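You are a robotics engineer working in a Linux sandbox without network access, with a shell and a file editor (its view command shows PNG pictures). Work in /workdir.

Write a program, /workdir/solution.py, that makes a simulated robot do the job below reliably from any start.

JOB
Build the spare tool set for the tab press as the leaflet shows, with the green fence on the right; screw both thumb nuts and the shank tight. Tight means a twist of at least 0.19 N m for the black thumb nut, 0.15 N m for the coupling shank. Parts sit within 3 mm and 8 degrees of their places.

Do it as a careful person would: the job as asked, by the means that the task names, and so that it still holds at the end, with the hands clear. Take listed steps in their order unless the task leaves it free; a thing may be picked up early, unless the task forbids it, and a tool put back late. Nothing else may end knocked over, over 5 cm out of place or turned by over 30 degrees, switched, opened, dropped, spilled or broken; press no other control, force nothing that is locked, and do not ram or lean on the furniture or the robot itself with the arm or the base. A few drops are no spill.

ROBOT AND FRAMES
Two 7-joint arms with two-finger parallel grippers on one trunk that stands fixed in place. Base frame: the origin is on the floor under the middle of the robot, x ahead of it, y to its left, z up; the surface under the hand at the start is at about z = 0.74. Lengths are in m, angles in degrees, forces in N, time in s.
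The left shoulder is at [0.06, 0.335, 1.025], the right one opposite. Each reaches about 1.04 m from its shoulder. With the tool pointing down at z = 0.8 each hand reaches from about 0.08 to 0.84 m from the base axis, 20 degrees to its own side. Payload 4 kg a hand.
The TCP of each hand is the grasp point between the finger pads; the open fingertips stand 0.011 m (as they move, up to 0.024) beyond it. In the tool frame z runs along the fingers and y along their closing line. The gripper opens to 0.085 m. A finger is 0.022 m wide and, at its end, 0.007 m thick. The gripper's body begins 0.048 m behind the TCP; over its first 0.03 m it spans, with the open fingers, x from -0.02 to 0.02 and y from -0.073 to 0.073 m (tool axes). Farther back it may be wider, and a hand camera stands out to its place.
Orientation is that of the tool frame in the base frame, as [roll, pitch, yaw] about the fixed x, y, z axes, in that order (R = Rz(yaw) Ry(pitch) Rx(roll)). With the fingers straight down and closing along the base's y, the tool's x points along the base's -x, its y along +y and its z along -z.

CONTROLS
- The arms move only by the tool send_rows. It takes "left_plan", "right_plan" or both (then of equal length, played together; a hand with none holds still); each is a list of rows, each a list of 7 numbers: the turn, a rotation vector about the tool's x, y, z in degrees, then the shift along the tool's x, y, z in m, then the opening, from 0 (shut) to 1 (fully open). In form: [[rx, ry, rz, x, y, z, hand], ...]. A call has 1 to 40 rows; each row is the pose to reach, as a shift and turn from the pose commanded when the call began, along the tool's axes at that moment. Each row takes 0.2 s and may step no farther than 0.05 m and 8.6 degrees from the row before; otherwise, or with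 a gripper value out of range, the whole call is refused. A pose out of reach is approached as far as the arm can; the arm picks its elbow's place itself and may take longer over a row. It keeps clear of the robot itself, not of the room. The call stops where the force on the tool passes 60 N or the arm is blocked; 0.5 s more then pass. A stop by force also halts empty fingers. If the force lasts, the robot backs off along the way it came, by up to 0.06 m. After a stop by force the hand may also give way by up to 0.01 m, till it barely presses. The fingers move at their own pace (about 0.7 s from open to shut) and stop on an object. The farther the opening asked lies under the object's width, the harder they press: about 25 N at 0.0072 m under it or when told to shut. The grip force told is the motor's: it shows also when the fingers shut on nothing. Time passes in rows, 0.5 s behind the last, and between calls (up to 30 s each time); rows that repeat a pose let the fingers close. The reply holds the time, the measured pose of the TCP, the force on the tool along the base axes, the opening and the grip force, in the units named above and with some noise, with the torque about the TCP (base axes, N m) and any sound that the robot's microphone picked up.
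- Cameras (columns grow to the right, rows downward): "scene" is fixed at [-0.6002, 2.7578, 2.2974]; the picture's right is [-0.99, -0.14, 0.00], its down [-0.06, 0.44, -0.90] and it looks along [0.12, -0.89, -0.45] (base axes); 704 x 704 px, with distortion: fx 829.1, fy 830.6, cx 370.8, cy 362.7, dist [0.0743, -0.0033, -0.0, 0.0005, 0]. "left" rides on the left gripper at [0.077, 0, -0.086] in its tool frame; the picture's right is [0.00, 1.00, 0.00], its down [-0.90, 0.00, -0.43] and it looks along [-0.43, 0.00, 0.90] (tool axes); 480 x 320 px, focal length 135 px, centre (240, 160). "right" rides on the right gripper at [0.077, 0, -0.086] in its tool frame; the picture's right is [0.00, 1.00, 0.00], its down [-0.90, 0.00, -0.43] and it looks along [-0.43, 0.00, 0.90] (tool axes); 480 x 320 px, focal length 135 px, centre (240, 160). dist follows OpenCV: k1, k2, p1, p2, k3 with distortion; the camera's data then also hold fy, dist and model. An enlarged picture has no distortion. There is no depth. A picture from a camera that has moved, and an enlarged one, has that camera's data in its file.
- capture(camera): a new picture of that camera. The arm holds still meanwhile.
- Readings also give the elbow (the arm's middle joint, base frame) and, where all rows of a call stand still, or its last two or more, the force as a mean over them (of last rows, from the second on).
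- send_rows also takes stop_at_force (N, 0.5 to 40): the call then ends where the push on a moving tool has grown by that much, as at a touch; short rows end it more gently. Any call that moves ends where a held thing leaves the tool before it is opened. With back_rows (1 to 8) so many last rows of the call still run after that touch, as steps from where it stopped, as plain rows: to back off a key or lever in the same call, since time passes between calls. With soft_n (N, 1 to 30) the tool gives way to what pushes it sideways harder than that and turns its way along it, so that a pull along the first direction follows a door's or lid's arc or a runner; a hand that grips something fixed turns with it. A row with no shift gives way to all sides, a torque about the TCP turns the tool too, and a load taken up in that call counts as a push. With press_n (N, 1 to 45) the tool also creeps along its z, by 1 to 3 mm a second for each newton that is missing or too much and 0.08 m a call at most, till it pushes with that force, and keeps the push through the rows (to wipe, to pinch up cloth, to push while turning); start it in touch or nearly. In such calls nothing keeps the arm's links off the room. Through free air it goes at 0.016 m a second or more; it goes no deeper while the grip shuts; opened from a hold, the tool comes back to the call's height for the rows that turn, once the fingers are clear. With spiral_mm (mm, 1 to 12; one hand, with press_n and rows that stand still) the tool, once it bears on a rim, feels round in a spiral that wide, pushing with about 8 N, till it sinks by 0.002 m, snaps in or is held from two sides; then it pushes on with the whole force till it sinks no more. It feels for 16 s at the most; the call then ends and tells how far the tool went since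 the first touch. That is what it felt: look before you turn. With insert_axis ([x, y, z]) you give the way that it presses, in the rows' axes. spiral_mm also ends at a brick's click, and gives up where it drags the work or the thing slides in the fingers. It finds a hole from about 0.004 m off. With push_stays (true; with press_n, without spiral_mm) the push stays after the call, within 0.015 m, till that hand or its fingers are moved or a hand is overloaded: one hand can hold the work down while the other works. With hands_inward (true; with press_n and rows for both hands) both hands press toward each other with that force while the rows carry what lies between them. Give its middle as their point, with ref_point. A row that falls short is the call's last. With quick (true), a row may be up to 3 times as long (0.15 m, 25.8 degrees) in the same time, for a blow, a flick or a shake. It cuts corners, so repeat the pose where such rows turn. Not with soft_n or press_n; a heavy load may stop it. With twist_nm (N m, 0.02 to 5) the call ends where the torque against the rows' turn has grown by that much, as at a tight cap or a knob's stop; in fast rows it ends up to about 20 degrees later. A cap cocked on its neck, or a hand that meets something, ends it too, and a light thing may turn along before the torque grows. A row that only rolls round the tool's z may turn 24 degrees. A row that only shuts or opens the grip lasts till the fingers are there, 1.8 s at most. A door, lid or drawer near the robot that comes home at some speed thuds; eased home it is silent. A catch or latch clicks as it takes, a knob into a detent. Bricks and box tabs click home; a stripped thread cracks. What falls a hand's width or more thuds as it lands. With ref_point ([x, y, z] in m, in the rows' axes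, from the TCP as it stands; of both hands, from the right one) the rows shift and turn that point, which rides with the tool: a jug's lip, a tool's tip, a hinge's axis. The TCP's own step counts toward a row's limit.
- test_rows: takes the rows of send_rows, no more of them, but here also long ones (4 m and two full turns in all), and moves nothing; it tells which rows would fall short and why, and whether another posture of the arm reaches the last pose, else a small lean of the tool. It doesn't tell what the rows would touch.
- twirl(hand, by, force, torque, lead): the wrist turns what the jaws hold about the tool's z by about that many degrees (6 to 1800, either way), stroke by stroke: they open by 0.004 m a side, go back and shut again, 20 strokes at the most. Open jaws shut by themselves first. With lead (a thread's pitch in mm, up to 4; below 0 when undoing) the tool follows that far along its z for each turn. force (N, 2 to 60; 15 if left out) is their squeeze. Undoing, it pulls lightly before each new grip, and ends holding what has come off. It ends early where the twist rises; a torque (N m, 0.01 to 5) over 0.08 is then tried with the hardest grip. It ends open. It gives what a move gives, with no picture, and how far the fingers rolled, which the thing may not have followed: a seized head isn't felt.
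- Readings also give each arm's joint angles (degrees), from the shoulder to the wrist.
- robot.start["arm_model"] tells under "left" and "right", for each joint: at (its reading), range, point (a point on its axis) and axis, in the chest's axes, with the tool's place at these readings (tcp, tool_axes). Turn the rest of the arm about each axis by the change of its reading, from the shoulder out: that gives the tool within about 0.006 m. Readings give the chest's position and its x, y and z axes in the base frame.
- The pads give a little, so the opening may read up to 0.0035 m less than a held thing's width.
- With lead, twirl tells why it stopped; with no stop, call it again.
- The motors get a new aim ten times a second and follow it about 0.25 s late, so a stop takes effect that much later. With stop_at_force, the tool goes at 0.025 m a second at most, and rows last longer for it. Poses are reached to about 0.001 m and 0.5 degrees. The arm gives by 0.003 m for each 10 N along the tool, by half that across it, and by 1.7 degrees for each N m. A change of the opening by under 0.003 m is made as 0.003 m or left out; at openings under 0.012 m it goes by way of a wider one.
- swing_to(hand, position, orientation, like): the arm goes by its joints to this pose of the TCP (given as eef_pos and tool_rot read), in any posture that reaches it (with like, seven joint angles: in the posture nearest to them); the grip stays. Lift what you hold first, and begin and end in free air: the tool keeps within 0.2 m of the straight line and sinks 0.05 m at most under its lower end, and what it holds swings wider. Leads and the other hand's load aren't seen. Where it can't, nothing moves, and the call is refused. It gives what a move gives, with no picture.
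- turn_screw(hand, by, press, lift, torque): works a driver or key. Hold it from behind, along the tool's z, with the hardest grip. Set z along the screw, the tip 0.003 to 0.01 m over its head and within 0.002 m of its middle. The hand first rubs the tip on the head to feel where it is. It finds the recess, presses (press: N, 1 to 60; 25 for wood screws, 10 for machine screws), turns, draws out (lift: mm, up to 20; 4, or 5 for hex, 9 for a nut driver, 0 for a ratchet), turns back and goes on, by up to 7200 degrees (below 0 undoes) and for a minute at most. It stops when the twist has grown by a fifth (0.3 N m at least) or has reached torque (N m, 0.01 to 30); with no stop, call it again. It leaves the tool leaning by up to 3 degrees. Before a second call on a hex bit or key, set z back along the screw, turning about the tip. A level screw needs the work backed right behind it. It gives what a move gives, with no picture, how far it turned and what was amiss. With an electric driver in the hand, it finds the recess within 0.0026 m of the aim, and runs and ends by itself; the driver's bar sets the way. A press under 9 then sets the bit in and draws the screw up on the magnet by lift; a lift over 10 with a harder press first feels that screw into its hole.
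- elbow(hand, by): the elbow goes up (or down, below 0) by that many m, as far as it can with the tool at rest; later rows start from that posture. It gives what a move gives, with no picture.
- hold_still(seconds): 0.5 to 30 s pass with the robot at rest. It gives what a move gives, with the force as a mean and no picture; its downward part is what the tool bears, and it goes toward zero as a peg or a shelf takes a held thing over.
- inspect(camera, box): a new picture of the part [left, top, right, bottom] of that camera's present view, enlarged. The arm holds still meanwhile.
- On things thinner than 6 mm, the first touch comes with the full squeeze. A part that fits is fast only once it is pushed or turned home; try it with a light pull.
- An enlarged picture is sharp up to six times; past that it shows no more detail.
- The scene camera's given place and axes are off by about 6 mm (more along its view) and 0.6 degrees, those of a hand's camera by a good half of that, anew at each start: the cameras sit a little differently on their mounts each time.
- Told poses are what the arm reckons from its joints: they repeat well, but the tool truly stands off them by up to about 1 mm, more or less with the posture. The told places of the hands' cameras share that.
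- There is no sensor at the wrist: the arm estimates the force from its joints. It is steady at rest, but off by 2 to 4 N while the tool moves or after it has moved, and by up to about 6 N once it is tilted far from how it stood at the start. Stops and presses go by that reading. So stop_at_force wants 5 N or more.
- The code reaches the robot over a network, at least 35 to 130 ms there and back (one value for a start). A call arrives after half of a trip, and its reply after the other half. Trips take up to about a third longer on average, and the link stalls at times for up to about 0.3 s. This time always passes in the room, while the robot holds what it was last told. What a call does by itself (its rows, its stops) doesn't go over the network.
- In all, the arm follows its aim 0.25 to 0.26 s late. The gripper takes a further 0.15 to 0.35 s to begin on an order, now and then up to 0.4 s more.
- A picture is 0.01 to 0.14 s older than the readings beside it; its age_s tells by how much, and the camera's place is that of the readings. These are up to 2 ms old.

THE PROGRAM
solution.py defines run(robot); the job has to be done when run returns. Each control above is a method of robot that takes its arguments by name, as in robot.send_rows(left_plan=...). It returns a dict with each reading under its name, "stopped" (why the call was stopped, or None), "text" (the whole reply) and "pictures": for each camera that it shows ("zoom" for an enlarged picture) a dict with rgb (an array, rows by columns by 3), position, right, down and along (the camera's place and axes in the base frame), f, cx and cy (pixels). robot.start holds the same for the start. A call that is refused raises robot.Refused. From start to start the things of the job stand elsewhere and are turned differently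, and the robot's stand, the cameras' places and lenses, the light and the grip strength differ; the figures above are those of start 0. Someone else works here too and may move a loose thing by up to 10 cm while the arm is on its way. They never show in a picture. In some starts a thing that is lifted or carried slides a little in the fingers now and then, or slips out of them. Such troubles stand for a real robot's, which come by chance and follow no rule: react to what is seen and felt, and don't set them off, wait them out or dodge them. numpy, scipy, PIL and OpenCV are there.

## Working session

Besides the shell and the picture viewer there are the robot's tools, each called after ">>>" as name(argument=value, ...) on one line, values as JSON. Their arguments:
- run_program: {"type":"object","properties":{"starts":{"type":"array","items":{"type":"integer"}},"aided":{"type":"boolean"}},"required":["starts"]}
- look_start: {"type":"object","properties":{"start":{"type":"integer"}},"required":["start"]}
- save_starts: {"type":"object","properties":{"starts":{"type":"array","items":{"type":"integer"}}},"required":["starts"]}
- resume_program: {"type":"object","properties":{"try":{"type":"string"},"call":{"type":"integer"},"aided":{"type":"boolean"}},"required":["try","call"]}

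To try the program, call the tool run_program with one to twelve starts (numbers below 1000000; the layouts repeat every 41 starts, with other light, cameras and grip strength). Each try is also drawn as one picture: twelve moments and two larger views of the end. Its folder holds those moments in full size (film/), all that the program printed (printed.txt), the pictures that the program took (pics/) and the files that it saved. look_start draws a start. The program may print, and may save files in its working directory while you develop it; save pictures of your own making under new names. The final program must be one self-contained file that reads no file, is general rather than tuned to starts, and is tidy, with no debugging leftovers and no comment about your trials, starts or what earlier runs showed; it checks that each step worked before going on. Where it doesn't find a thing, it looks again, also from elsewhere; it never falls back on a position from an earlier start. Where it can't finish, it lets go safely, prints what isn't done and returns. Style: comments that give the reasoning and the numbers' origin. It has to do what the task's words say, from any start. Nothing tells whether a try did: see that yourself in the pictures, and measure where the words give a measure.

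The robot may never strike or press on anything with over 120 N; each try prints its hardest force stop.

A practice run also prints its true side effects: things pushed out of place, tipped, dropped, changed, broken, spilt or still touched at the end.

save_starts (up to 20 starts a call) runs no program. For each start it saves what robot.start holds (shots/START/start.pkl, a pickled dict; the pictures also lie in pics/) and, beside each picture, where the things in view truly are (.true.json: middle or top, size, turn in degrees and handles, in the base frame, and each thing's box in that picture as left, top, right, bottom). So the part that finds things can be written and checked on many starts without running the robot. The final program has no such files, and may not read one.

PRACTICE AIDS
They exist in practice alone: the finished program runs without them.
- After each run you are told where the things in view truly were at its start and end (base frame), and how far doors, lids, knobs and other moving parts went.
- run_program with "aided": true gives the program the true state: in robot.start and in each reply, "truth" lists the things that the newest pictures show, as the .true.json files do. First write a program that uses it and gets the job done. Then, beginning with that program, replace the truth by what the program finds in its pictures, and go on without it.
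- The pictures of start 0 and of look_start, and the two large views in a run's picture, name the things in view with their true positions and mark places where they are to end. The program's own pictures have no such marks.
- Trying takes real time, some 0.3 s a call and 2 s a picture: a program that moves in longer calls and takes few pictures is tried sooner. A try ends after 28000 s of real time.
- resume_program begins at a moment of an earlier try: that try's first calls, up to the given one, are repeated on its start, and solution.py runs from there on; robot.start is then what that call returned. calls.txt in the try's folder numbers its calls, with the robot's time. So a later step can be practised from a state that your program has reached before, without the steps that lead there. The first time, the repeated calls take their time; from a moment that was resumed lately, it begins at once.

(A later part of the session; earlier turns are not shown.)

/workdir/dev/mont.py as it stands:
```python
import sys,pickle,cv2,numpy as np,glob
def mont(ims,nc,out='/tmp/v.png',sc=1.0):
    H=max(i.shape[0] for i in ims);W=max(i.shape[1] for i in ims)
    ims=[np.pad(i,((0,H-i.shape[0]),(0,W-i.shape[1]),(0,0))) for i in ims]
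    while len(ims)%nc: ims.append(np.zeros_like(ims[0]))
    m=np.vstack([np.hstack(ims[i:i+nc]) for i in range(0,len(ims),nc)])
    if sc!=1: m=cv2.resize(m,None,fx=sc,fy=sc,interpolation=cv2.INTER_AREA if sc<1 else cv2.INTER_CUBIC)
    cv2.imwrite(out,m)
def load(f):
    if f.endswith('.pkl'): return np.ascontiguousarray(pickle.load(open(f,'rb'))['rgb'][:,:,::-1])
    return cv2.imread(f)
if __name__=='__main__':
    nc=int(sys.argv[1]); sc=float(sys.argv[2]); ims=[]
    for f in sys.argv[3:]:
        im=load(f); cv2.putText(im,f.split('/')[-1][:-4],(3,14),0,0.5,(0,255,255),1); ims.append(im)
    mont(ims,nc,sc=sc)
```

```bash
cd /workdir; cat runs/012_start0/log.txt | cut -c1-260 | sed -n '1,200p' | awk 'NR<8 || NR>34'
```

```text
  #1 t=1.0 (0.7s) r 2  p=[ 425.  -176.6 1082.8] att=[  0.  -0.   0. 360.] w=85.1 F=[0.4, -0.4, -0.3] M=[0.08, 0.05, 0.0] q=[-18, 20, -57, 85, 16, 84, 141] 
  #2 t=8.2 (5.5s) r swing_to  p=[ 330.  -520.4 1000.1] att=[  0.  -0.   0. 160.] w=85.1 F=[-0.6, 1.8, 1.9] M=[-0.2, -0.1, -0.07] q=[-43, 6, -8, 109, 1, 65, 14] 
  #3 t=13.2 (4.8s) l 22  p=[309.4 305.5 946. ] att=[ -0.  -8.   0. 175.] w=85.1 F=[-0.3, 0.6, 0.3] M=[0.03, -0.09, -0.06] q=[-4, -5, -10, 132, 0, 45, 0] 
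  #4 t=14.2 (1.5s) l 2  p=[305.7 310.7 943.7] att=[  0.  -8.   0. 180.] w=85.1 F=[-0.6, -0.4, 2.5] M=[0.19, -0.1, 0.05] q=[-5, -6, -9, 134, 0, 44, -4] 
  #6 t=15.9 (1.4s) l 5  p=[436.3 310.1 943.2] att=[  0.  -8.   0. 180.] w=85.1 F=[-1.3, -0.2, -1.0] M=[-0.06, -0.09, 0.05] q=[-4, 12, -9, 115, 3, 46, -6] 
  #8 t=17.6 (1.4s) l 5  p=[566.  310.1 943. ] att=[  0.  -8.   0. 180.] w=85.1 F=[0.6, -0.3, -0.1] M=[-0.08, 0.19, -0.04] q=[-2, 27, -7, 92, 5, 54, -6] 
  #10 t=19.1 (1.1s) l 4  p=[665.8 309.9 943.2] att=[  0.  -8.   0. 180.] w=85.1 F=[0.8, -0.7, -2.7] M=[0.06, 0.06, 0.03] q=[-1, 40, -6, 69, 5, 64, -5] 
  #60 t=90.7 (2.7s) l 12  p=[542.   19.5 890.9] att=[ 17. -10.   0. 192.] w=85.1 F=[-0.4, -0.8, 1.2] M=[0.2, 0.11, 0.1] q=[38, 47, -9, 68, 27, 73, -66] 
  #62 t=93.8 (2.2s) l 12  p=[565.5  63.6 880.6] att=[  0.   0.  -0. 272.] w=85.1 F=[-0.7, -1.9, -0.2] M=[0.3, -0.13, 0.05] q=[28, 44, 1, 73, -1, 64, -119] 
calibrate [27s] left base [565.69  63.61 740.14   0.     0.01 -99.32] mount [ 0.93  1.84 -4.23 -0.26  0.23 -0.4 ]
take_stock [78s] 
   thumb nut [ 695. -209.  747.] yaw 0 up 0
   bed [397. -24. 745.] yaw 99 up 0
   anvil [ 481. -117.  748.] yaw 88 up 0
   side fence [546. 261. 744.] yaw 120 up 0
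   thumb nut [ 685. -115.  747.] yaw -0 up 0
   end stop [399. 207. 744.] yaw 171 up 0
   anvil [ 646. -169.  748.] yaw 113 up 0
   riser bar [656. 255. 745.] yaw 171 up 0
   riser bar [430. 116. 745.] yaw 121 up 0
   insulator [ 527. -203.  750.] yaw 16 up 0
   ram plate [713.  90. 761.] yaw -67 up 1
   sleeve [ 424. -149.  763.] yaw 51 up 0
   sleeve [559. -90. 762.] yaw 103 up 0
   shank [ 752. -138.  752.] yaw -87 up 90
   guard [748. 261. 769.] yaw 105 up 0
   slotted clamp [382. 113. 743.] yaw 90 up 0
   slotted clamp [456. 298. 743.] yaw 161 up 0
STEP 0 after call 63
plan [1s] === insulator [ 0. 36. 25.]: from [ 527. -203.  750.] right att [ -0.  -0.   0. 286.] skew 0 open 18 to [601.  58. 792.] [  0.   0.  -0. 171.] detour=False
  #64 t=125.1 (18.6s) l 3  p=[565.9  63.3 960.2] att=[  0.   0.  -0. 272.] w=85.1 F=[-0.7, 0.6, -0.7] M=[0.0, -0.15, 0.03] q=[28, 40, 2, 65, -1, 76, -119] 
  #65 t=132.6 (6.1s) l swing_to  p=[ 330.   520.4 1000.5] att=[  0.  -0.   0. 200.] w=85.1 F=[0.7, -0.1, -1.0] M=[0.12, 0.09, 0.02] q=[-44, 6, -9, 109, 1, 65, 14] 
  #66 t=136.6 (3.7s) r 17  p=[ 527.3 -202.3  889.7] att=[ -0.   0.   0. 286.] w=17.1 F=[-1.1, 1.3, 2.1] M=[-0.23, -0.2, -0.06] q=[-9, 39, -40, 91, 28, 60, 67] 
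    fit v67 0.86 moved [ 0.11 -0.08 -0.    0.    0.   -0.16] spread 0.01
  #68 t=138.0 (1.2s) r 3  p=[ 527.  -203.2  807.2] att=[ -0.   0.   0. 286.] w=17.1 F=[-0.1, 0.9, 0.1] M=[-0.07, 0.02, -0.05] q=[-6, 46, -35, 96, 33, 49, 63] 
  #69 t=140.0 (1.6s) r 7 {'stop_at_force': 8} p=[ 527.4 -202.9  777.2] att=[ -0.   0.   0. 286.] w=17.1 F=[-0.5, 1.0, 1.6] M=[-0.26, -0.08, -0.07] q=[-5, 49, -33, 97, 35, 45, 61] 
  #70 t=141.6 (2.2s) r 3  p=[ 527.4 -203.   777.2] att=[ -0.   0.   0. 286.] w=3.9 F=[0.0, 1.2, 1.6] M=[-0.29, 0.01, -0.05] q=[-5, 49, -33, 97, 35, 45, 61] 
  #71 t=143.2 (1.9s) r 5 {'stop_at_force': 25} p=[ 527.4 -202.8  802.3] att=[ -0.   0.   0. 286.] w=3.9 F=[-1.1, -0.4, 0.0] M=[0.0, -0.23, -0.1] q=[-6, 46, -35, 96, 34, 48, 63] 
  #72 t=147.8 (5.6s) r 20  p=[600.7  57.8 815.3] att=[ -0.   0.   0. 171.] w=3.9 F=[-0.6, -2.2, 1.7] M=[0.14, -0.09, -0.1] q=[33, 62, -8, 48, 8, 71, -48] 
    fit v73 0.78 moved [-0.84 -0.05 -0.13  0.05  2.33 -0.02] spread 0.4
    fit v73 0.79 moved [-0.76  0.04 -0.19  0.31  2.32  0.16] spread 8
see_held [1s] insulator vs guess (tool axes) [-0.84 -0.05 -0.13] [ 0.05  2.33 -0.02]
    fit v74 0.69 moved [-0.19 -0.23  0.15  0.   -0.   -0.35] spread 0.5
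see_base [1s] [565.5   63.38 740.3    0.     0.01 -99.66]
  #75 t=149.2 (1.4s) r 2  p=[603.3  57.1 807.5] att=[  0.   2.  -0. 170.] w=3.9 F=[-1.2, 0.1, -1.3] M=[-0.07, -0.13, 0.03] q=[32, 64, -9, 44, 7, 74, -47] 
  #76 t=150.2 (1.2s) r 2  p=[603.4  56.9 804.8] att=[  0.   2.  -0. 170.] w=3.9 F=[-0.2, 0.7, 1.0] M=[-0.13, 0.12, -0.04] q=[32, 64, -9, 44, 7, 74, -47] 
  #77 t=151.2 (1.2s) r 2  p=[603.4  57.1 807.3] att=[  0.   2.  -0. 170.] w=3.9 F=[-0.6, -0.1, 1.2] M=[0.06, -0.02, 0.02] q=[32, 64, -9, 44, 7, 74, -47] 
  #78 t=153.6 (2.9s) r 9 {'stop_at_force': 8} p=[603.1  57.3 793.1] att=[  0.   2.  -0. 170.] w=3.9 F=[-2.3, -0.8, 4.4] M=[-0.03, -0.12, -0.02] q=[32, 65, -9, 45, 7, 72, -48] 
  #79 t=155.2 (1.5s) r 3  p=[603.1  57.2 793.1] att=[  0.   2.  -0. 170.] w=8.1 F=[-1.3, 0.1, 0.3] M=[0.01, -0.13, -0.01] q=[32, 65, -9, 45, 7, 72, -47] 
  #80 t=157.0 (1.4s) r 6 {'stop_at_force': 15} p=[604.   57.1 814.9] att=[  0.   2.  -0. 170.] w=8.1 F=[0.6, 0.4, 0.6] M=[-0.08, 0.04, -0.07] q=[32, 64, -9, 44, 6, 75, -47] 
  #81 t=158.0 (1.4s) r 2  p=[604.4  56.1 845.1] att=[  1.   2.  -0. 170.] w=8.1 F=[-2.0, -0.2, -0.3] M=[0.02, -0.25, -0.19] q=[32, 62, -9, 42, 6, 78, -47] 
    fit v82 0.83 moved [ 0.01  0.37 -0.8  -0.11 -1.22 -0.07] spread 1
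build_in [19s] RESULT insulator [-0.37 -0.05 -0.8   1.22  0.1  -0.07] 0.83
STEP 1 after call 82
plan [0s] === anvil [-20.  36.  27.]: from [ 481. -117.  748.] right att [ -0.  -0.   0. 268.] skew 0 open 37 to [604.  77. 792.] [  0.   0.  -0. 260.] detour=False
  #83 t=161.9 (2.5s) r 14  p=[ 480.6 -117.3  887.9] att=[ -0.  -0.   0. 268.] w=36.7 F=[0.9, 0.2, 1.5] M=[0.0, 0.17, -0.2] q=[5, 36, -34, 94, 24, 57, 41] 
    fit v84 0.83 moved [ 0.01  0.07 -0.    0.   -0.   -0.23] spread 0.01
  #85 t=163.5 (1.0s) r 4  p=[ 479.9 -116.3  802.8] att=[ -0.  -0.   0. 268.] w=36.7 F=[-1.1, -0.3, 1.0] M=[0.0, -0.23, 0.0] q=[8, 43, -30, 99, 29, 45, 36] 
  #86 t=165.3 (1.3s) r 6 {'stop_at_force': 8} p=[ 480.1 -116.7  772.9] att=[ -0.  -0.   0. 268.] w=36.7 F=[0.7, 0.5, 0.6] M=[-0.11, -0.06, -0.04] q=[9, 46, -28, 100, 31, 41, 35] 
  #87 t=167.1 (1.6s) r 3  p=[ 480.6 -116.7  773. ] att=[ -0.  -0.   0. 268.] w=23.2 F=[1.2, -1.0, 2.4] M=[0.08, 0.01, -0.07] q=[9, 46, -28, 100, 31, 41, 35] 
  #88 t=168.7 (2.5s) r 5 {'stop_at_force': 25} p=[ 480.7 -116.5  798. ] att=[ -0.  -0.   0. 268.] w=23.2 F=[0.4, 0.8, -1.3] M=[-0.11, 0.03, -0.14] q=[8, 44, -29, 99, 29, 44, 36] 
  #89 t=171.3 (3.1s) r 10  p=[604.3  77.1 820.2] att=[ -0.  -0.   0. 260.] w=23.2 F=[-0.2, 0.6, -2.2] M=[-0.03, -0.05, -0.04] q=[29, 66, -26, 41, 24, 77, 34] 
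    fit v90 0.83 moved [-0.57  0.03 -0.3  -0.01  1.5  -0.31] spread 0.4
    fit v90 0.83 moved [ -0.46   0.07  -0.46  -0.13 -10.4   -0.44] spread 8
    fit v90 0.83 moved [ -0.47   0.07  -5.46  -0.12 -10.4   -0.43] spread 8
see_held [1s] anvil vs guess (tool axes) [-0.57  0.03 -0.3 ] [-0.01  1.5  -0.31]
    fit v91 0.77 moved [ 0.43  0.34  0.02 -0.04  0.   -0.09] spread 0.5
see_base [1s] [565.92  63.72 740.31  -0.02  -0.02 -99.75]
  #92 t=172.7 (1.3s) r 2  p=[604.4  78.2 811.1] att=[ -1.   0.   0. 260.] w=23.2 F=[1.1, -1.6, -0.4] M=[0.2, 0.18, -0.19] q=[30, 67, -25, 39, 24, 78, 34] 
  #93 t=173.7 (1.2s) r 2  p=[605.8  79.  810.4] att=[ -2.   0.   0. 260.] w=23.2 F=[-0.4, -1.3, -1.6] M=[0.17, -0.18, -0.12] q=[31, 68, -25, 38, 25, 79, 34] 
  #94 t=174.7 (1.2s) r 2  p=[604.6  78.3 810.3] att=[ -2.   0.   0. 260.] w=23.2 F=[1.5, 1.7, -1.5] M=[-0.19, 0.13, -0.06] q=[30, 68, -25, 39, 25, 78, 34] 
  #95 t=177.6 (3.3s) r 10 {'stop_at_force': 8} p=[605.2  78.2 793.9] att=[ -2.   0.   0. 260.] w=23.2 F=[0.7, -1.3, 2.2] M=[0.17, 0.13, -0.04] q=[30, 69, -25, 39, 25, 77, 33] STOP stopped in row 10 (right hand): the force on the tool changed by as much as was 
  #96 t=194.8 (28.8s) r 2 {'press_n': 10, 'spiral_mm': 4} p=[603.6  79.2 793.4] att=[ -1.  -1.   0. 261.] w=22.7 F=[-1.5, -7.4, 9.8] M=[-0.18, -0.23, 0.04] q=[30, 67, -24, 43, 24, 73, 33] 
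     | the right tool went since the first touch: [-0.0012, 0.0009, -0.0004]
  #97 t=196.0 (2.6s) r 3 {'stop_at_force': 10} p=[603.7  79.2 793.1] att=[ -1.  -1.   0. 261.] w=22.7 F=[-3.5, -8.8, 14.7] M=[-0.24, -0.16, 0.02] q=[30, 67, -24, 43, 24, 73, 33] 
  #98 t=198.3 (2.6s) r 3  p=[603.7  79.1 793.5] att=[ -1.  -1.   0. 261.] w=26.3 F=[-0.7, 0.0, 0.3] M=[0.01, -0.14, 0.0] q=[30, 67, -24, 43, 24, 73, 33] 
  #99 t=199.9 (2.1s) r 5 {'stop_at_force': 15} p=[599.2  85.4 808. ] att=[ -1.  -1.   0. 261.] w=26.3 F=[0.2, 0.6, 0.3] M=[0.01, -0.02, -0.13] q=[31, 66, -24, 42, 24, 75, 33] 
  #100 t=200.9 (1.0s) r 2  p=[599.6  85.3 838.4] att=[ -1.  -1.   0. 260.] w=26.3 F=[0.9, -0.4, 0.1] M=[0.04, -0.02, -0.15] q=[31, 65, -24, 39, 23, 79, 34] 
    fit v101 0.79 moved [-0.74  1.08  1.96  1.59 -0.4  -0.04] spread 1
build_in [49s] RESULT anvil [-0.94 -0.91  1.96  0.12  1.63 -0.04] 0.79
STEP 2 after call 101
plan [0s] === anvil [20. 36. 27.]: from [ 646. -169.  748.] right att [ -0.  -0.   0. 113.] skew 0 open 37 to [598.  38. 792.] [ -0.   0.   0. 260.] detour=False
  #102 t=206.0 (5.6s) r 21  p=[ 642.4 -163.8  881. ] att=[  0.   0.  -0. 113.] w=37.2 F=[-0.6, -0.1, -0.8] M=[0.0, -0.07, -0.13] q=[18, 48, 4, 63, -3, 69, -80] 
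    fit v103 0.61 moved [ 0.22  0.16 -0.   -0.    0.   -0.25] spread 0.01
  #104 t=207.6 (1.4s) r 4  p=[ 642.3 -163.4  796.1] att=[  0.   0.  -0. 113.] w=37.2 F=[-0.4, 0.7, 0.1] M=[-0.02, -0.07, -0.14] q=[18, 54, 4, 68, -4, 58, -80] 
  #105 t=209.6 (1.6s) r 7 {'stop_at_force': 8} p=[ 642.4 -163.7  765.9] att=[  0.   0.  -0. 113.] w=37.2 F=[-1.0, -0.6, 1.9] M=[0.13, -0.15, -0.06] q=[18, 56, 4, 69, -4, 55, -80] 
  #106 t=211.2 (1.7s) r 3  p=[ 642.6 -163.7  766.3] att=[  0.   0.  -0. 113.] w=22.7 F=[-0.7, 1.1, 1.4] M=[-0.1, -0.18, -0.12] q=[18, 56, 4, 69, -4, 55, -80] 
  #107 t=212.8 (1.8s) r 5 {'stop_at_force': 25} p=[ 642.3 -163.7  791.2] att=[  0.   0.  -0. 113.] w=22.7 F=[-2.3, 0.3, -1.1] M=[0.06, -0.36, -0.12] q=[18, 54, 4, 68, -4, 58, -80] 
  #108 t=218.0 (7.5s) r 23  p=[594.5  43.4 813.8] att=[  0.   0.  -0. 260.] w=22.7 F=[0.1, -1.5, -1.9] M=[0.13, 0.03, -0.07] q=[25, 62, -26, 52, 24, 70, 34] 
    fit v109 0.83 moved [ 0.29  0.06  0.35 -0.09 -0.02 -0.05] spread 0.4
    fit v109 0.84 moved [ 0.23  0.13  0.46 -0.32 -0.03 -0.29] spread 8
    fit v109 0.84 moved [  0.23   0.13   0.46  -0.35 -12.03  -0.25] spread 8
see_held [2s] anvil vs guess (tool axes) [0.29 0.06 0.35] [-0.09 -0.02 -0.05]
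    fit v110 0.70 moved [ 0.37  0.86 -0.23 -0.02 -0.01  0.09] spread 0.5
see_base [1s] [566.29  64.59 740.08  -0.03  -0.03 -99.66]
  #111 t=219.3 (1.5s) r 2  p=[597.1  32.5 804.8] att=[  0.   0.  -0. 260.] w=22.7 F=[-0.9, 2.0, -1.3] M=[-0.36, -0.14, -0.08] q=[24, 62, -26, 54, 24, 69, 34] 
  #112 t=220.9 (2.3s) r 10 {'stop_at_force': 8} p=[597.5  32.7 802.3] att=[  0.   0.  -0. 260.] w=22.7 F=[-0.8, -0.3, -0.1] M=[-0.06, -0.13, -0.14] q=[24, 62, -25, 54, 24, 68, 34] STOP stopped in row 5 (right hand): the force on the tool changed by as much as 
  #113 t=225.8 (8.5s) r 2 {'press_n': 10, 'spiral_mm': 4} p=[596.4  30.4 790.6] att=[ -0.   0.   0. 260.] w=22.7 F=[1.3, 1.2, 0.4] M=[-0.05, 0.09, -0.01] q=[24, 62, -25, 55, 24, 67, 34] STOP stopped in row 2 (right hand): it sank and bears again, or is held fr
     | the right tool went since the first touch: [-0.0013, -0.0027, -0.0115]
  #114 t=227.2 (2.2s) r 4 {'stop_at_force': 10} p=[596.4  30.4 790.6] att=[ -0.   0.   0. 260.] w=22.7 F=[0.9, 0.8, 0.4] M=[-0.07, 0.08, -0.01] q=[24, 62, -25, 55, 24, 67, 34] STOP stopped in row 4 (right hand): the force on the tool changed by as much as was 
TROUBLE in build_in: Trouble the anvil doesn't go down
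  #115 t=229.0 (2.4s) r 6  p=[596.5  30.9 960.2] att=[ -0.   0.   0. 260.] w=22.7 F=[-0.1, -0.5, -2.5] M=[0.16, 0.0, -0.22] q=[26, 55, -26, 39, 21, 90, 38] 
  #116 t=233.0 (5.2s) r swing_to  p=[ 329.4 -519.9 1000.4] att=[ -0.  -0.   0. 160.] w=22.7 F=[1.5, -0.2, -0.9] M=[0.05, 0.24, -0.08] q=[-42, 6, -7, 109, 1, 65, 14] 
END real 353s built 2
```

```bash
cd /workdir; sed -n '/^STEP 0/,/^STEP 2/p' runs/012_start5/log.txt | cut -c1-230 | sed 's/q=\[[^]]*\]//; s/M=\[[^]]*\]//'; echo; sed -n '/^STEP 1/,/^END/p' runs/012_start7/log.txt | cut -c1-230 | sed 's/q=\[[^]]*\]//; s/M=\[[^]]*\]//' | grep -v "l [0-9]*  p.*-8\.\|r [0-9]*  p.*-8\." | head -90
```

```text
STEP 0 after call 63
plan [1s] === insulator [ 0. 36. 25.]: from [ 541. -262.  750.] right att [  0.   0.  -0. 273.] skew 0 open 18 to [570. -45. 793.] [ -0.   0.   0. 180.] detour=False
  #64 t=123.2 (18.8s) l 3  p=[529.2 -40.7 960.1] att=[ -0.  -0.   0. 261.] w=85.1 F=[0.5, -0.3, 0.5]   
  #65 t=130.7 (5.6s) l swing_to  p=[ 329.9  520.2 1000.1] att=[ -0.   0.   0. 200.] w=85.1 F=[0.6, -1.1, -0.9]   
  #66 t=134.5 (4.0s) r 16  p=[ 541.4 -261.9  889.4] att=[ -0.   0.   0. 273.] w=17.6 F=[-0.8, -0.3, 0.3]   
    fit v67 0.83 moved [ 0.17 -0.88 -0.    0.    0.    0.43] spread 0.01
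  #68 t=135.7 (1.0s) r 3  p=[ 541.3 -262.9  807.2] att=[ -0.  -0.   0. 273.] w=17.6 F=[-1.0, 0.5, -1.1]   
  #69 t=137.5 (1.5s) r 6 {'stop_at_force': 8} p=[ 541.1 -262.5  777.1] att=[ -0.  -0.   0. 273.] w=17.6 F=[-2.2, -0.4, 0.9]   
  #70 t=139.0 (1.5s) r 3  p=[ 541.1 -262.5  777.1] att=[ -0.  -0.   0. 273.] w=0.0 F=[-2.2, -0.4, 0.9]   
  #71 t=140.6 (2.5s) r 5 {'stop_at_force': 25} p=[ 541.2 -263.1  802.2] att=[ -0.  -0.   0. 273.] w=0.0 F=[-2.0, -1.6, -3.0]   
  #72 t=144.6 (3.5s) r 17  p=[570.6 -45.2 815.7] att=[ -0.   0.   0. 180.] w=0.0 F=[-1.5, 0.5, 1.3]   
    fit v73 0.18 moved [ 0.18 -0.05  0.62  0.02 -0.78 -0.26] spread 0.4
    fit v73 0.43 moved [-6.35  1.18  5.63 -0.6   3.81 -0.9 ] spread 8
see_held [1s] insulator vs guess (tool axes) [-6.35  1.18  5.63] [-0.6   3.81 -0.9 ]
    fit v74 0.71 moved [ 0.67 -0.05 -0.3   0.    0.01  0.36] spread 0.5
see_base [1s] [534.84 -45.32 740.18  -0.01   0.01 -89.84]
  #75 t=145.8 (1.2s) r 2  p=[579.7 -45.1 811.9] att=[  1.   3.  -0. 179.] w=0.0 F=[-2.3, 0.4, -0.3]   
  #76 t=146.8 (1.0s) r 2  p=[579.3 -43.9 811.4] att=[  1.   4.  -0. 179.] w=0.0 F=[-3.2, 0.5, -0.4]   
  #77 t=147.7 (1.6s) r 2  p=[579.8 -45.  810.4] att=[  1.   4.  -0. 179.] w=0.0 F=[-2.2, -0.6, 0.6]   
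  #78 t=150.1 (2.1s) r 9 {'stop_at_force': 8} p=[579.8 -44.7 793.8] att=[  0.   4.  -0. 179.] w=0.0 F=[-1.5, -0.3, 0.5]   
  #79 t=151.6 (1.2s) r 3  p=[579.9 -44.6 794.1] att=[  0.   4.  -0. 179.] w=7.9 F=[-1.6, -0.4, 0.5]   
  #80 t=153.2 (1.3s) r 5 {'stop_at_force': 15} p=[581.6 -44.5 819.4] att=[  1.   4.  -0. 179.] w=7.9 F=[-1.5, -0.9, -1.5]   
  #81 t=154.2 (0.7s) r 2  p=[581.7 -45.2 849.8] att=[  1.   4.  -0. 179.] w=7.9 F=[-0.4, 1.5, -1.5]   
    fit v82 0.28 moved [-0.58  0.04 -0.61 -0.52  0.62  0.02] spread 1
build_in [15s] RESULT insulator [-0.04 -0.58 -0.61 -0.63 -0.52  0.02] 0.28
STEP 1 after call 82
plan [0s] === anvil [-20.  36.  27.]: from [ 482. -193.  748.] right att [ -0.   0.   0. 185.] skew 0 open 37 to [571. -25. 792.] [  0.   0.  -0. 270.] detour=False
  #83 t=156.3 (1.5s) r 6  p=[ 481.2 -193.3  888.1] att=[  0.   0.  -0. 185.] w=36.7 F=[-0.4, -1.0, -1.8]   
    fit v84 0.44 moved [ 0.15 -0.54 -0.    0.   -0.    0.09] spread 0.01
  #85 t=157.8 (1.4s) r 4  p=[ 481.4 -193.5  802.8] att=[  0.   0.  -0. 185.] w=36.7 F=[-0.9, 0.2, 0.1]   
  #86 t=159.7 (1.7s) r 7 {'stop_at_force': 8} p=[ 482.1 -193.5  773. ] att=[  0.   0.  -0. 185.] w=36.7 F=[-1.6, 1.3, 1.5]   
  #87 t=161.5 (1.3s) r 3  p=[ 482.1 -193.4  773.1] att=[  0.   0.  -0. 185.] w=22.9 F=[-1.5, 1.2, 1.3]   
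  #88 t=163.2 (1.8s) r 5 {'stop_at_force': 25} p=[ 482.1 -193.2  798. ] att=[  0.   0.  -0. 185.] w=22.9 F=[-1.3, 0.3, -2.9]   
  #89 t=166.8 (4.1s) r 15  p=[571.3 -25.1 820.2] att=[  0.   0.  -0. 270.] w=22.9 F=[-0.2, 0.0, -2.3]   
    fit v90 0.76 moved [-0.05  0.16  0.28  0.04  0.02 -0.34] spread 0.4
    fit v90 0.77 moved [-0.18  0.16  0.49  0.07 -0.02 -0.41] spread 8
    fit v90 0.77 moved [-0.38  0.02 -4.23  0.57 -0.17 -0.12] spread 8
see_held [1s] anvil vs guess (tool axes) [-0.05  0.16  0.28] [ 0.04  0.02 -0.34]
    fit v91 0.74 moved [ 0.4   0.06 -0.01 -0.04  0.05 -0.11] spread 0.5
see_base [1s] [535.24 -45.26 740.17  -0.08   0.02 -89.95]
  #92 t=168.0 (1.2s) r 2  p=[570.4 -24.9 811.2] att=[ -0.   0.   0. 270.] w=22.9 F=[-1.0, 1.1, -2.9]   
  #93 t=168.9 (1.3s) r 2  p=[571.4 -25.4 811.1] att=[  0.   0.  -0. 270.] w=22.9 F=[-0.2, 0.7, -3.1]   
  #94 t=169.9 (1.1s) r 2  p=[571.3 -24.3 810.4] att=[  0.   0.  -0. 270.] w=22.9 F=[0.0, 0.2, -3.4]   
  #95 t=172.5 (2.9s) r 10 {'stop_at_force': 8} p=[571.7 -24.5 790.7] att=[  0.   0.  -0. 270.] w=22.9 F=[-1.5, 1.2, 2.5]   
  #96 t=174.2 (2.0s) r 3  p=[571.4 -24.3 790.5] att=[  0.   0.  -0. 270.] w=26.5 F=[0.0, 0.9, 2.3]   
  #97 t=176.0 (1.4s) r 6 {'stop_at_force': 15} p=[571.2 -24.  814.6] att=[ -0.   0.   0. 270.] w=25.9 F=[-0.6, -0.2, -0.5]   
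  #98 t=176.9 (1.5s) r 2  p=[570.8 -23.9 845. ] att=[  0.   0.  -0. 270.] w=25.9 F=[0.2, 0.5, 1.3]   
    fit v99 0.52 moved [ 0.35  1.48  1.92 -2.42 -0.27  1.1 ] spread 1
build_in [18s] RESULT anvil [-1.48  0.35  1.92  0.27 -2.42  1.09] 0.52
STEP 2 after call 99

STEP 1 after call 81
plan [0s] === anvil [-20.  36.  27.]: from [543. -36. 748.] left att [  0.  -0.   0. 165.] skew 0 open 37 to [462. 132. 793.] [  0.  -0.   0. 213.] detour=False
  #82 t=152.0 (1.3s) r 4  p=[477.7 143.1 961. ] att=[ -0.  -0.   0. 302.] w=8.2 F=[-0.4, 2.0, -2.5]   
  #83 t=156.4 (3.4s) r swing_to  p=[ 329.8 -520.2 1000.4] att=[  0.  -0.   0. 160.] w=8.2 F=[0.6, 2.3, -2.3]   
  #84 t=160.2 (2.6s) l 16  p=[543.3 -35.7 887.7] att=[ -0.   0.   0. 164.] w=37.1 F=[0.1, 2.3, 1.6]   
    fit v85 0.50 moved [-0.18 -0.69 -0.   -0.   -0.   -0.22] spread 0.01
  #86 t=161.6 (1.3s) l 4  p=[543.2 -36.4 802.7] att=[ -0.  -0.   0. 165.] w=37.1 F=[0.4, 0.2, 2.2]   
  #87 t=163.3 (1.1s) l 6 {'stop_at_force': 8} p=[543.3 -36.7 773.1] att=[ -0.  -0.   0. 164.] w=37.1 F=[-1.2, -0.4, 0.7]   
  #88 t=165.1 (1.3s) l 3  p=[543.3 -36.7 773.1] att=[ -0.  -0.   0. 164.] w=0.0 F=[-1.3, -0.4, 0.6]   
  #89 t=167.1 (1.3s) l 3  p=[543.3 -36.7 773.1] att=[ -0.  -0.   0. 164.] w=85.3 F=[-1.2, -0.7, 0.6]   
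  #90 t=168.6 (1.5s) l 5 {'stop_at_force': 15} p=[543.4 -36.4 798.1] att=[ -0.  -0.   0. 164.] w=85.3 F=[0.0, 1.3, -1.7]   
  #108 t=188.4 (3.7s) l swing_to  p=[ 329.6  520.3 1000.4] att=[  0.  -0.   0. 200.] w=85.3 F=[0.9, -0.4, 1.3]   
take_stock [25s] 
   end stop [541. 271. 744.] yaw 128 up 0
   side fence [651. 295. 744.] yaw 163 up 0
   bed [684.  92. 745.] yaw 67 up 0
   thumb nut [801. 240. 747.] yaw -0 up 0
   anvil [457. -68. 748.] yaw 169 up 0
   thumb nut [ 787. -147.  747.] yaw 0 up 0
   guard [725. 342. 769.] yaw 97 up 0
   riser bar [403. 355. 745.] yaw 165 up 0
   anvil [ 453. -115.  748.] yaw 138 up 0
   riser bar [616. 389. 746.] yaw 175 up 0
   sleeve [399. -21. 763.] yaw 129 up 0
   slotted clamp [424. 268. 743.] yaw 105 up 0
   shank [ 548. -100.  752.] yaw -92 up 90
   sleeve [ 637. -189.  762.] yaw 129 up 0
   slotted clamp [736. 240. 743.] yaw 6 up 0
   ram plate [805. 123. 764.] yaw -88 up 13
plan [0s] === anvil [-20.  36.  27.]: from [ 453. -115.  748.] right att [ -0.  -0.   0. 138.] skew 0 open 37 to [462. 132. 793.] [  0.  -0.   0. 213.] detour=False
  #125 t=228.9 (21.1s) r 7  p=[ 453.5 -114.6  887.7] att=[  0.  -0.   0. 138.] w=36.7 F=[-0.1, 0.5, -2.8]   
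    fit v126 0.46 moved [-0.14  0.37 -0.   -0.   -0.    0.88] spread 0.01
  #127 t=230.3 (1.5s) r 4  p=[ 453.3 -113.9  803.3] att=[ -0.   0.   0. 139.] w=36.7 F=[-1.0, 2.6, -1.9]   
  #128 t=232.1 (1.4s) r 6 {'stop_at_force': 8} p=[ 452.6 -114.5  772.9] att=[ -0.   0.   0. 139.] w=36.7 F=[0.1, 2.5, -1.2]   
  #129 t=233.6 (1.4s) r 3  p=[ 452.6 -114.6  773.1] att=[ -0.   0.   0. 139.] w=23.1 F=[0.3, 1.0, -0.9]   
  #130 t=235.2 (2.0s) r 5 {'stop_at_force': 25} p=[ 453.3 -113.9  798.8] att=[ -0.   0.   0. 139.] w=23.1 F=[-0.6, 2.0, -4.1]   
  #131 t=238.6 (5.4s) r 14  p=[461.3 131.9 821.3] att=[  0.  -0.   0. 213.] w=23.1 F=[0.2, 1.3, -1.7]   
    fit v132 0.78 moved [ 0.31  0.11 -0.14  0.18  2.16 -1.1 ] spread 0.4
    fit v132 0.78 moved [ 0.41  0.09 -0.28  0.47  2.31 -1.08] spread 8
    fit v132 0.78 moved [ 0.43  0.09 -0.31  0.37 -9.67 -1.08] spread 8
see_held [1s] anvil vs guess (tool axes) [ 0.31  0.11 -0.14] [ 0.18  2.16 -1.1 ]
    fit v133 0.68 moved [-0.27  0.37 -0.28  0.01  0.01 -0.12] spread 0.5
see_base [1s] [497.59 113.06 740.63   0.01  -0.    32.79]
  #134 t=239.8 (1.0s) r 2  p=[461.3 132.9 810.2] att=[ -2.   2.   0. 212.] w=23.1 F=[-0.1, 1.3, -2.6]   
  #135 t=242.5 (3.1s) r 10 {'stop_at_force': 8} p=[461.7 133.5 794.8] att=[ -2.   2.   0. 212.] w=23.1 F=[-0.6, 2.1, 0.0]   STOP stopped in row 10 (right hand): the force on the t
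  #136 t=259.6 (26.0s) r 2 {'press_n': 10, 'spiral_mm': 4} p=[461.5 131.1 793.6] att=[ -0.   2.   0. 213.] w=22.8 F=[-0.5, 10.9, 3.6]   
     | the right tool went since the first touch: [-0.0002, -0.0021, -0.0008]
  #137 t=260.8 (2.8s) r 3 {'stop_at_force': 10} p=[461.1 130.9 793.5] att=[ -0.   2.   0. 213.] w=22.8 F=[-1.5, 9.9, 8.6]   
  #138 t=263.2 (2.2s) r 3  p=[461.  130.9 793.9] att=[ -1.   2.   0. 213.] w=26.5 F=[0.2, 0.7, -1.9]   
  #139 t=264.9 (1.7s) r 6 {'stop_at_force': 15} p=[463.6 123.9 809.1] att=[ -2.   2.   0. 212.] w=26.5 F=[1.6, 1.9, -1.5]   
  #140 t=266.0 (0.9s) r 2  p=[463.8 124.1 838.9] att=[ -2.   2.   0. 212.] w=26.5 F=[-1.7, 2.2, -1.9]   
    fit v141 0.77 moved [ 1.48  0.33  5.19 -2.13  1.67 -0.23] spread 1
build_in [45s] RESULT anvil [ 1.42 -0.52  5.19 -0.88  2.56 -0.23] 0.77
STEP 2 after call 141
plan [0s] === anvil [20. 36. 27.]: from [457. -68. 748.] left att [ -0.   0.   0. 169.] skew 0 open 37 to [495. 154. 793.] [  0.   0.  -0. 213.] detour=False
  #142 t=267.6 (1.4s) r 4  p=[463.5 126.5 954.7] att=[ -2.   2.   0. 212.] w=26.5 F=[-0.2, 1.0, -1.5]   
  #143 t=272.0 (3.9s) r swing_to  p=[ 329.6 -520.2 1000.4] att=[ -0.   0.   0. 160.] w=26.5 F=[-0.4, 1.5, -2.1]   
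  #144 t=275.9 (2.8s) l 16  p=[454.5 -68.6 887.9] att=[  0.  -0.   0. 169.] w=37.1 F=[-0.3, 1.7, -0.2]   
    fit v145 0.52 moved [-0.14 -0.05 -0.    0.   -0.   -0.75] spread 0.01
  #146 t=277.5 (1.5s) l 4  p=[454.9 -68.8 802.4] att=[  0.   0.  -0. 168.] w=37.1 F=[-0.1, 0.4, 0.8]   
  #147 t=279.2 (1.8s) l 6 {'stop_at_force': 8} p=[454.4 -68.9 772.5] att=[  0.   0.  -0. 168.] w=37.1 F=[-0.3, 1.2, 0.6]   
  #148 t=280.8 (1.9s) l 3  p=[454.5 -68.7 772.5] att=[  0.   0.  -0. 168.] w=23.1 F=[-0.2, 1.3, 0.6]   
  #149 t=282.3 (2.3s) l 5 {'stop_at_force': 25} p=[454.4 -68.  798.1] att=[  0.   0.  -0. 168.] w=23.1 F=[0.3, 1.1, -2.6]   
  #150 t=284.9 (4.0s) l 10  p=[493.3 153.7 820.4] att=[  0.   0.  -0. 212.] w=23.1 F=[0.0, -0.1, -1.8]   
    fit v151 0.79 moved [ 0.    0.09  0.3  -0.    2.4   0.2 ] spread 0.4
    fit v151 0.79 moved [-0.07  0.08  0.43 -0.02  2.5   0.22] spread 8
see_held [1s] anvil vs guess (tool axes) [0.   0.09 0.3 ] [-0.   2.4  0.2]
    fit v152 0.72 moved [-0.48 -0.32 -1.16  0.    0.03  0.11] spread 0.5
see_base [1s] [497.12 112.74 739.47   0.02   0.03  32.89]
  #153 t=286.1 (1.0s) l 2  p=[493.1 153.2 810. ] att=[ -1.   2.   0. 213.] w=23.1 F=[-1.2, -0.4, -0.9]   
  #154 t=287.0 (1.1s) l 2  p=[493.2 153.1 809.7] att=[ -1.   2.   0. 213.] w=23.1 F=[-1.0, -0.2, -1.0]   
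  #155 t=289.5 (3.5s) l 10 {'stop_at_force': 8} p=[493.1 152.7 794.1] att=[ -1.   2.   0. 213.] w=23.1 F=[1.0, 0.7, 0.8]   STOP stopped in row 10 (left hand): the force on the t
  #156 t=306.7 (26.2s) l 2 {'press_n': 10, 'spiral_mm': 4} p=[493.  152.1 793.2] att=[ -1.   2.   0. 212.] w=22.8 F=[-0.3, -0.1, 6.8]   
     | the left tool went since the first touch: [-0.0002, -0.0005, -0.0008]
  #157 t=307.8 (2.2s) l 3 {'stop_at_force': 10} p=[493.  152.1 792.9] att=[ -1.   2.   0. 212.] w=22.8 F=[-2.3, 0.7, 13.6]   
  #158 t=310.0 (2.0s) l 3  p=[492.9 152.3 793.2] att=[ -1.   2.   0. 212.] w=26.5 F=[-0.9, 0.0, 1.1]   
  #159 t=311.8 (1.2s) l 6 {'stop_at_force': 15} p=[492.2 153.5 810.5] att=[ -1.   3.   0. 212.] w=26.5 F=[0.9, 0.1, -0.3]   
  #160 t=312.7 (0.8s) l 2  p=[492.9 154.3 840.5] att=[ -1.   3.   0. 212.] w=26.5 F=[0.9, 0.8, -1.2]   
    fit v161 0.80 moved [-0.19 -0.51  0.95  1.47 -1.58 -0.63] spread 1
build_in [44s] RESULT anvil [-0.44 -0.32  0.95  0.37 -2.13 -0.63] 0.80
STEP 3 after call 161
  #162 t=314.2 (1.0s) l 4  p=[492.8 153.5 957. ] att=[ -1.   3.   0. 212.] w=26.5 F=[0.5, 0.4, 0.1]   
  #163 t=318.7 (3.1s) l swing_to  p=[ 330.   520.4 1000.2] att=[  0.   0.  -0. 200.] w=26.5 F=[-0.5, 0.5, 0.4]   
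END real 459s built 3
```

```bash
cd /workdir
python3 dev/mont.py 3 1 runs/012_start5/f084.jpg runs/012_start5/f090.jpg runs/012_start5/f091.jpg runs/012_start7/f126.jpg runs/012_start7/f132.jpg runs/012_start7/f161.jpg runs/012_start0/f067.jpg runs/012_start0/f073.jpg runs/012_start0/f074.jpg;  sed -n '/^STEP 1/,/^END/p' runs/012_start9/log.txt | cut -c1-230 | sed 's/q=\[[^]]*\]//; s/M=\[[^]]*\]//'
```

```text
STEP 1 after call 81
plan [0s] === anvil [-20.  36.  27.]: from [435.   7. 748.] left att [-0. -0.  0. 61.] skew 0 open 37 to [581.  76. 793.] [ 0. -0.  0. 93.] detour=False
  #82 t=155.1 (1.6s) r 4  p=[584.2  56.9 960.2] att=[ -0.   2.   0. 183.] w=7.9 F=[-0.1, 1.4, 0.8]   
  #83 t=159.3 (4.3s) r swing_to  p=[ 329.8 -520.  1000.3] att=[  0.   0.  -0. 160.] w=7.9 F=[-0.5, 0.2, 0.4]   
  #84 t=163.7 (3.3s) l 19  p=[434.6   6.8 887.7] att=[ 0.  0. -0. 61.] w=37.2 F=[0.0, -2.5, -0.8]   
    fit v85 0.78 moved [ 0.51 -0.52 -0.   -0.    0.    1.28] spread 0.01
  #86 t=165.1 (1.3s) l 4  p=[435.2   6.8 803.1] att=[ 0. -0.  0. 62.] w=37.2 F=[-1.5, -2.1, -0.5]   
  #87 t=167.1 (1.7s) l 7 {'stop_at_force': 8} p=[434.6   6.5 773.2] att=[ 0. -0.  0. 62.] w=37.2 F=[-0.8, -2.1, 0.0]   
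  #88 t=168.9 (1.9s) l 3  p=[434.7   6.4 773.4] att=[ 0. -0.  0. 62.] w=22.8 F=[-0.7, -2.1, 0.2]   
  #89 t=170.5 (2.1s) l 5 {'stop_at_force': 25} p=[435.6   6.8 797.9] att=[ 0. -0.  0. 62.] w=22.8 F=[0.3, -0.1, -0.3]   
  #90 t=172.8 (3.4s) l 9  p=[580.7  76.6 820.8] att=[-0.  0.  0. 93.] w=22.8 F=[-0.7, -3.1, -0.6]   
    fit v91 0.78 moved [-0.04 -0.23  0.54  0.18 -0.68 -0.04] spread 0.4
    fit v91 0.79 moved [ -0.33  -0.5    0.95   1.31 -12.94   0.53] spread 8
see_held [1s] anvil vs guess (tool axes) [-0.04 -0.23  0.54] [ 0.18 -0.68 -0.04]
    fit v92 0.70 moved [ 1.93 -0.97 -0.52  0.01 -0.01 -0.03] spread 0.5
see_base [1s] [547.84  53.28 740.08   0.03   0.   -86.55]
  #93 t=174.1 (1.0s) l 2  p=[582.3  75.1 811.8] att=[-0. -0.  0. 93.] w=22.8 F=[1.2, -1.5, -2.1]   
  #94 t=175.7 (1.6s) l 10 {'stop_at_force': 8} p=[582.5  75.  809.8] att=[-0.  0.  0. 93.] w=22.8 F=[0.3, -0.9, 0.2]   STOP stopped in row 5 (left hand): the force on the tool cha
  #95 t=181.0 (7.7s) l 2 {'press_n': 10, 'spiral_mm': 4} p=[580.2  79.1 800.4] att=[ 0.  1. -0. 93.] w=22.8 F=[-0.1, -0.8, -0.9]   STOP stopped in row 2 (left hand): it sank an
     | the left tool went since the first touch: [-0.0025, 0.0041, -0.0093]
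  #96 t=182.5 (2.0s) l 4 {'stop_at_force': 10} p=[580.5  79.  800.3] att=[ 0.  1. -0. 93.] w=22.8 F=[-0.1, -1.9, 1.0]   STOP stopped in row 4 (left hand): the force on the tool c
TROUBLE in build_in: Trouble the anvil doesn't go down
  #97 t=184.1 (3.1s) l 5  p=[580.4  79.  960.7] att=[ 0.  1. -0. 93.] w=22.8 F=[-0.9, -2.1, -1.5]   
  #98 t=187.3 (4.1s) l swing_to  p=[ 330.2  520.3 1000.3] att=[ -0.   0.   0. 200.] w=22.8 F=[-0.7, -1.8, -1.2]   
END real 309s built 1
```

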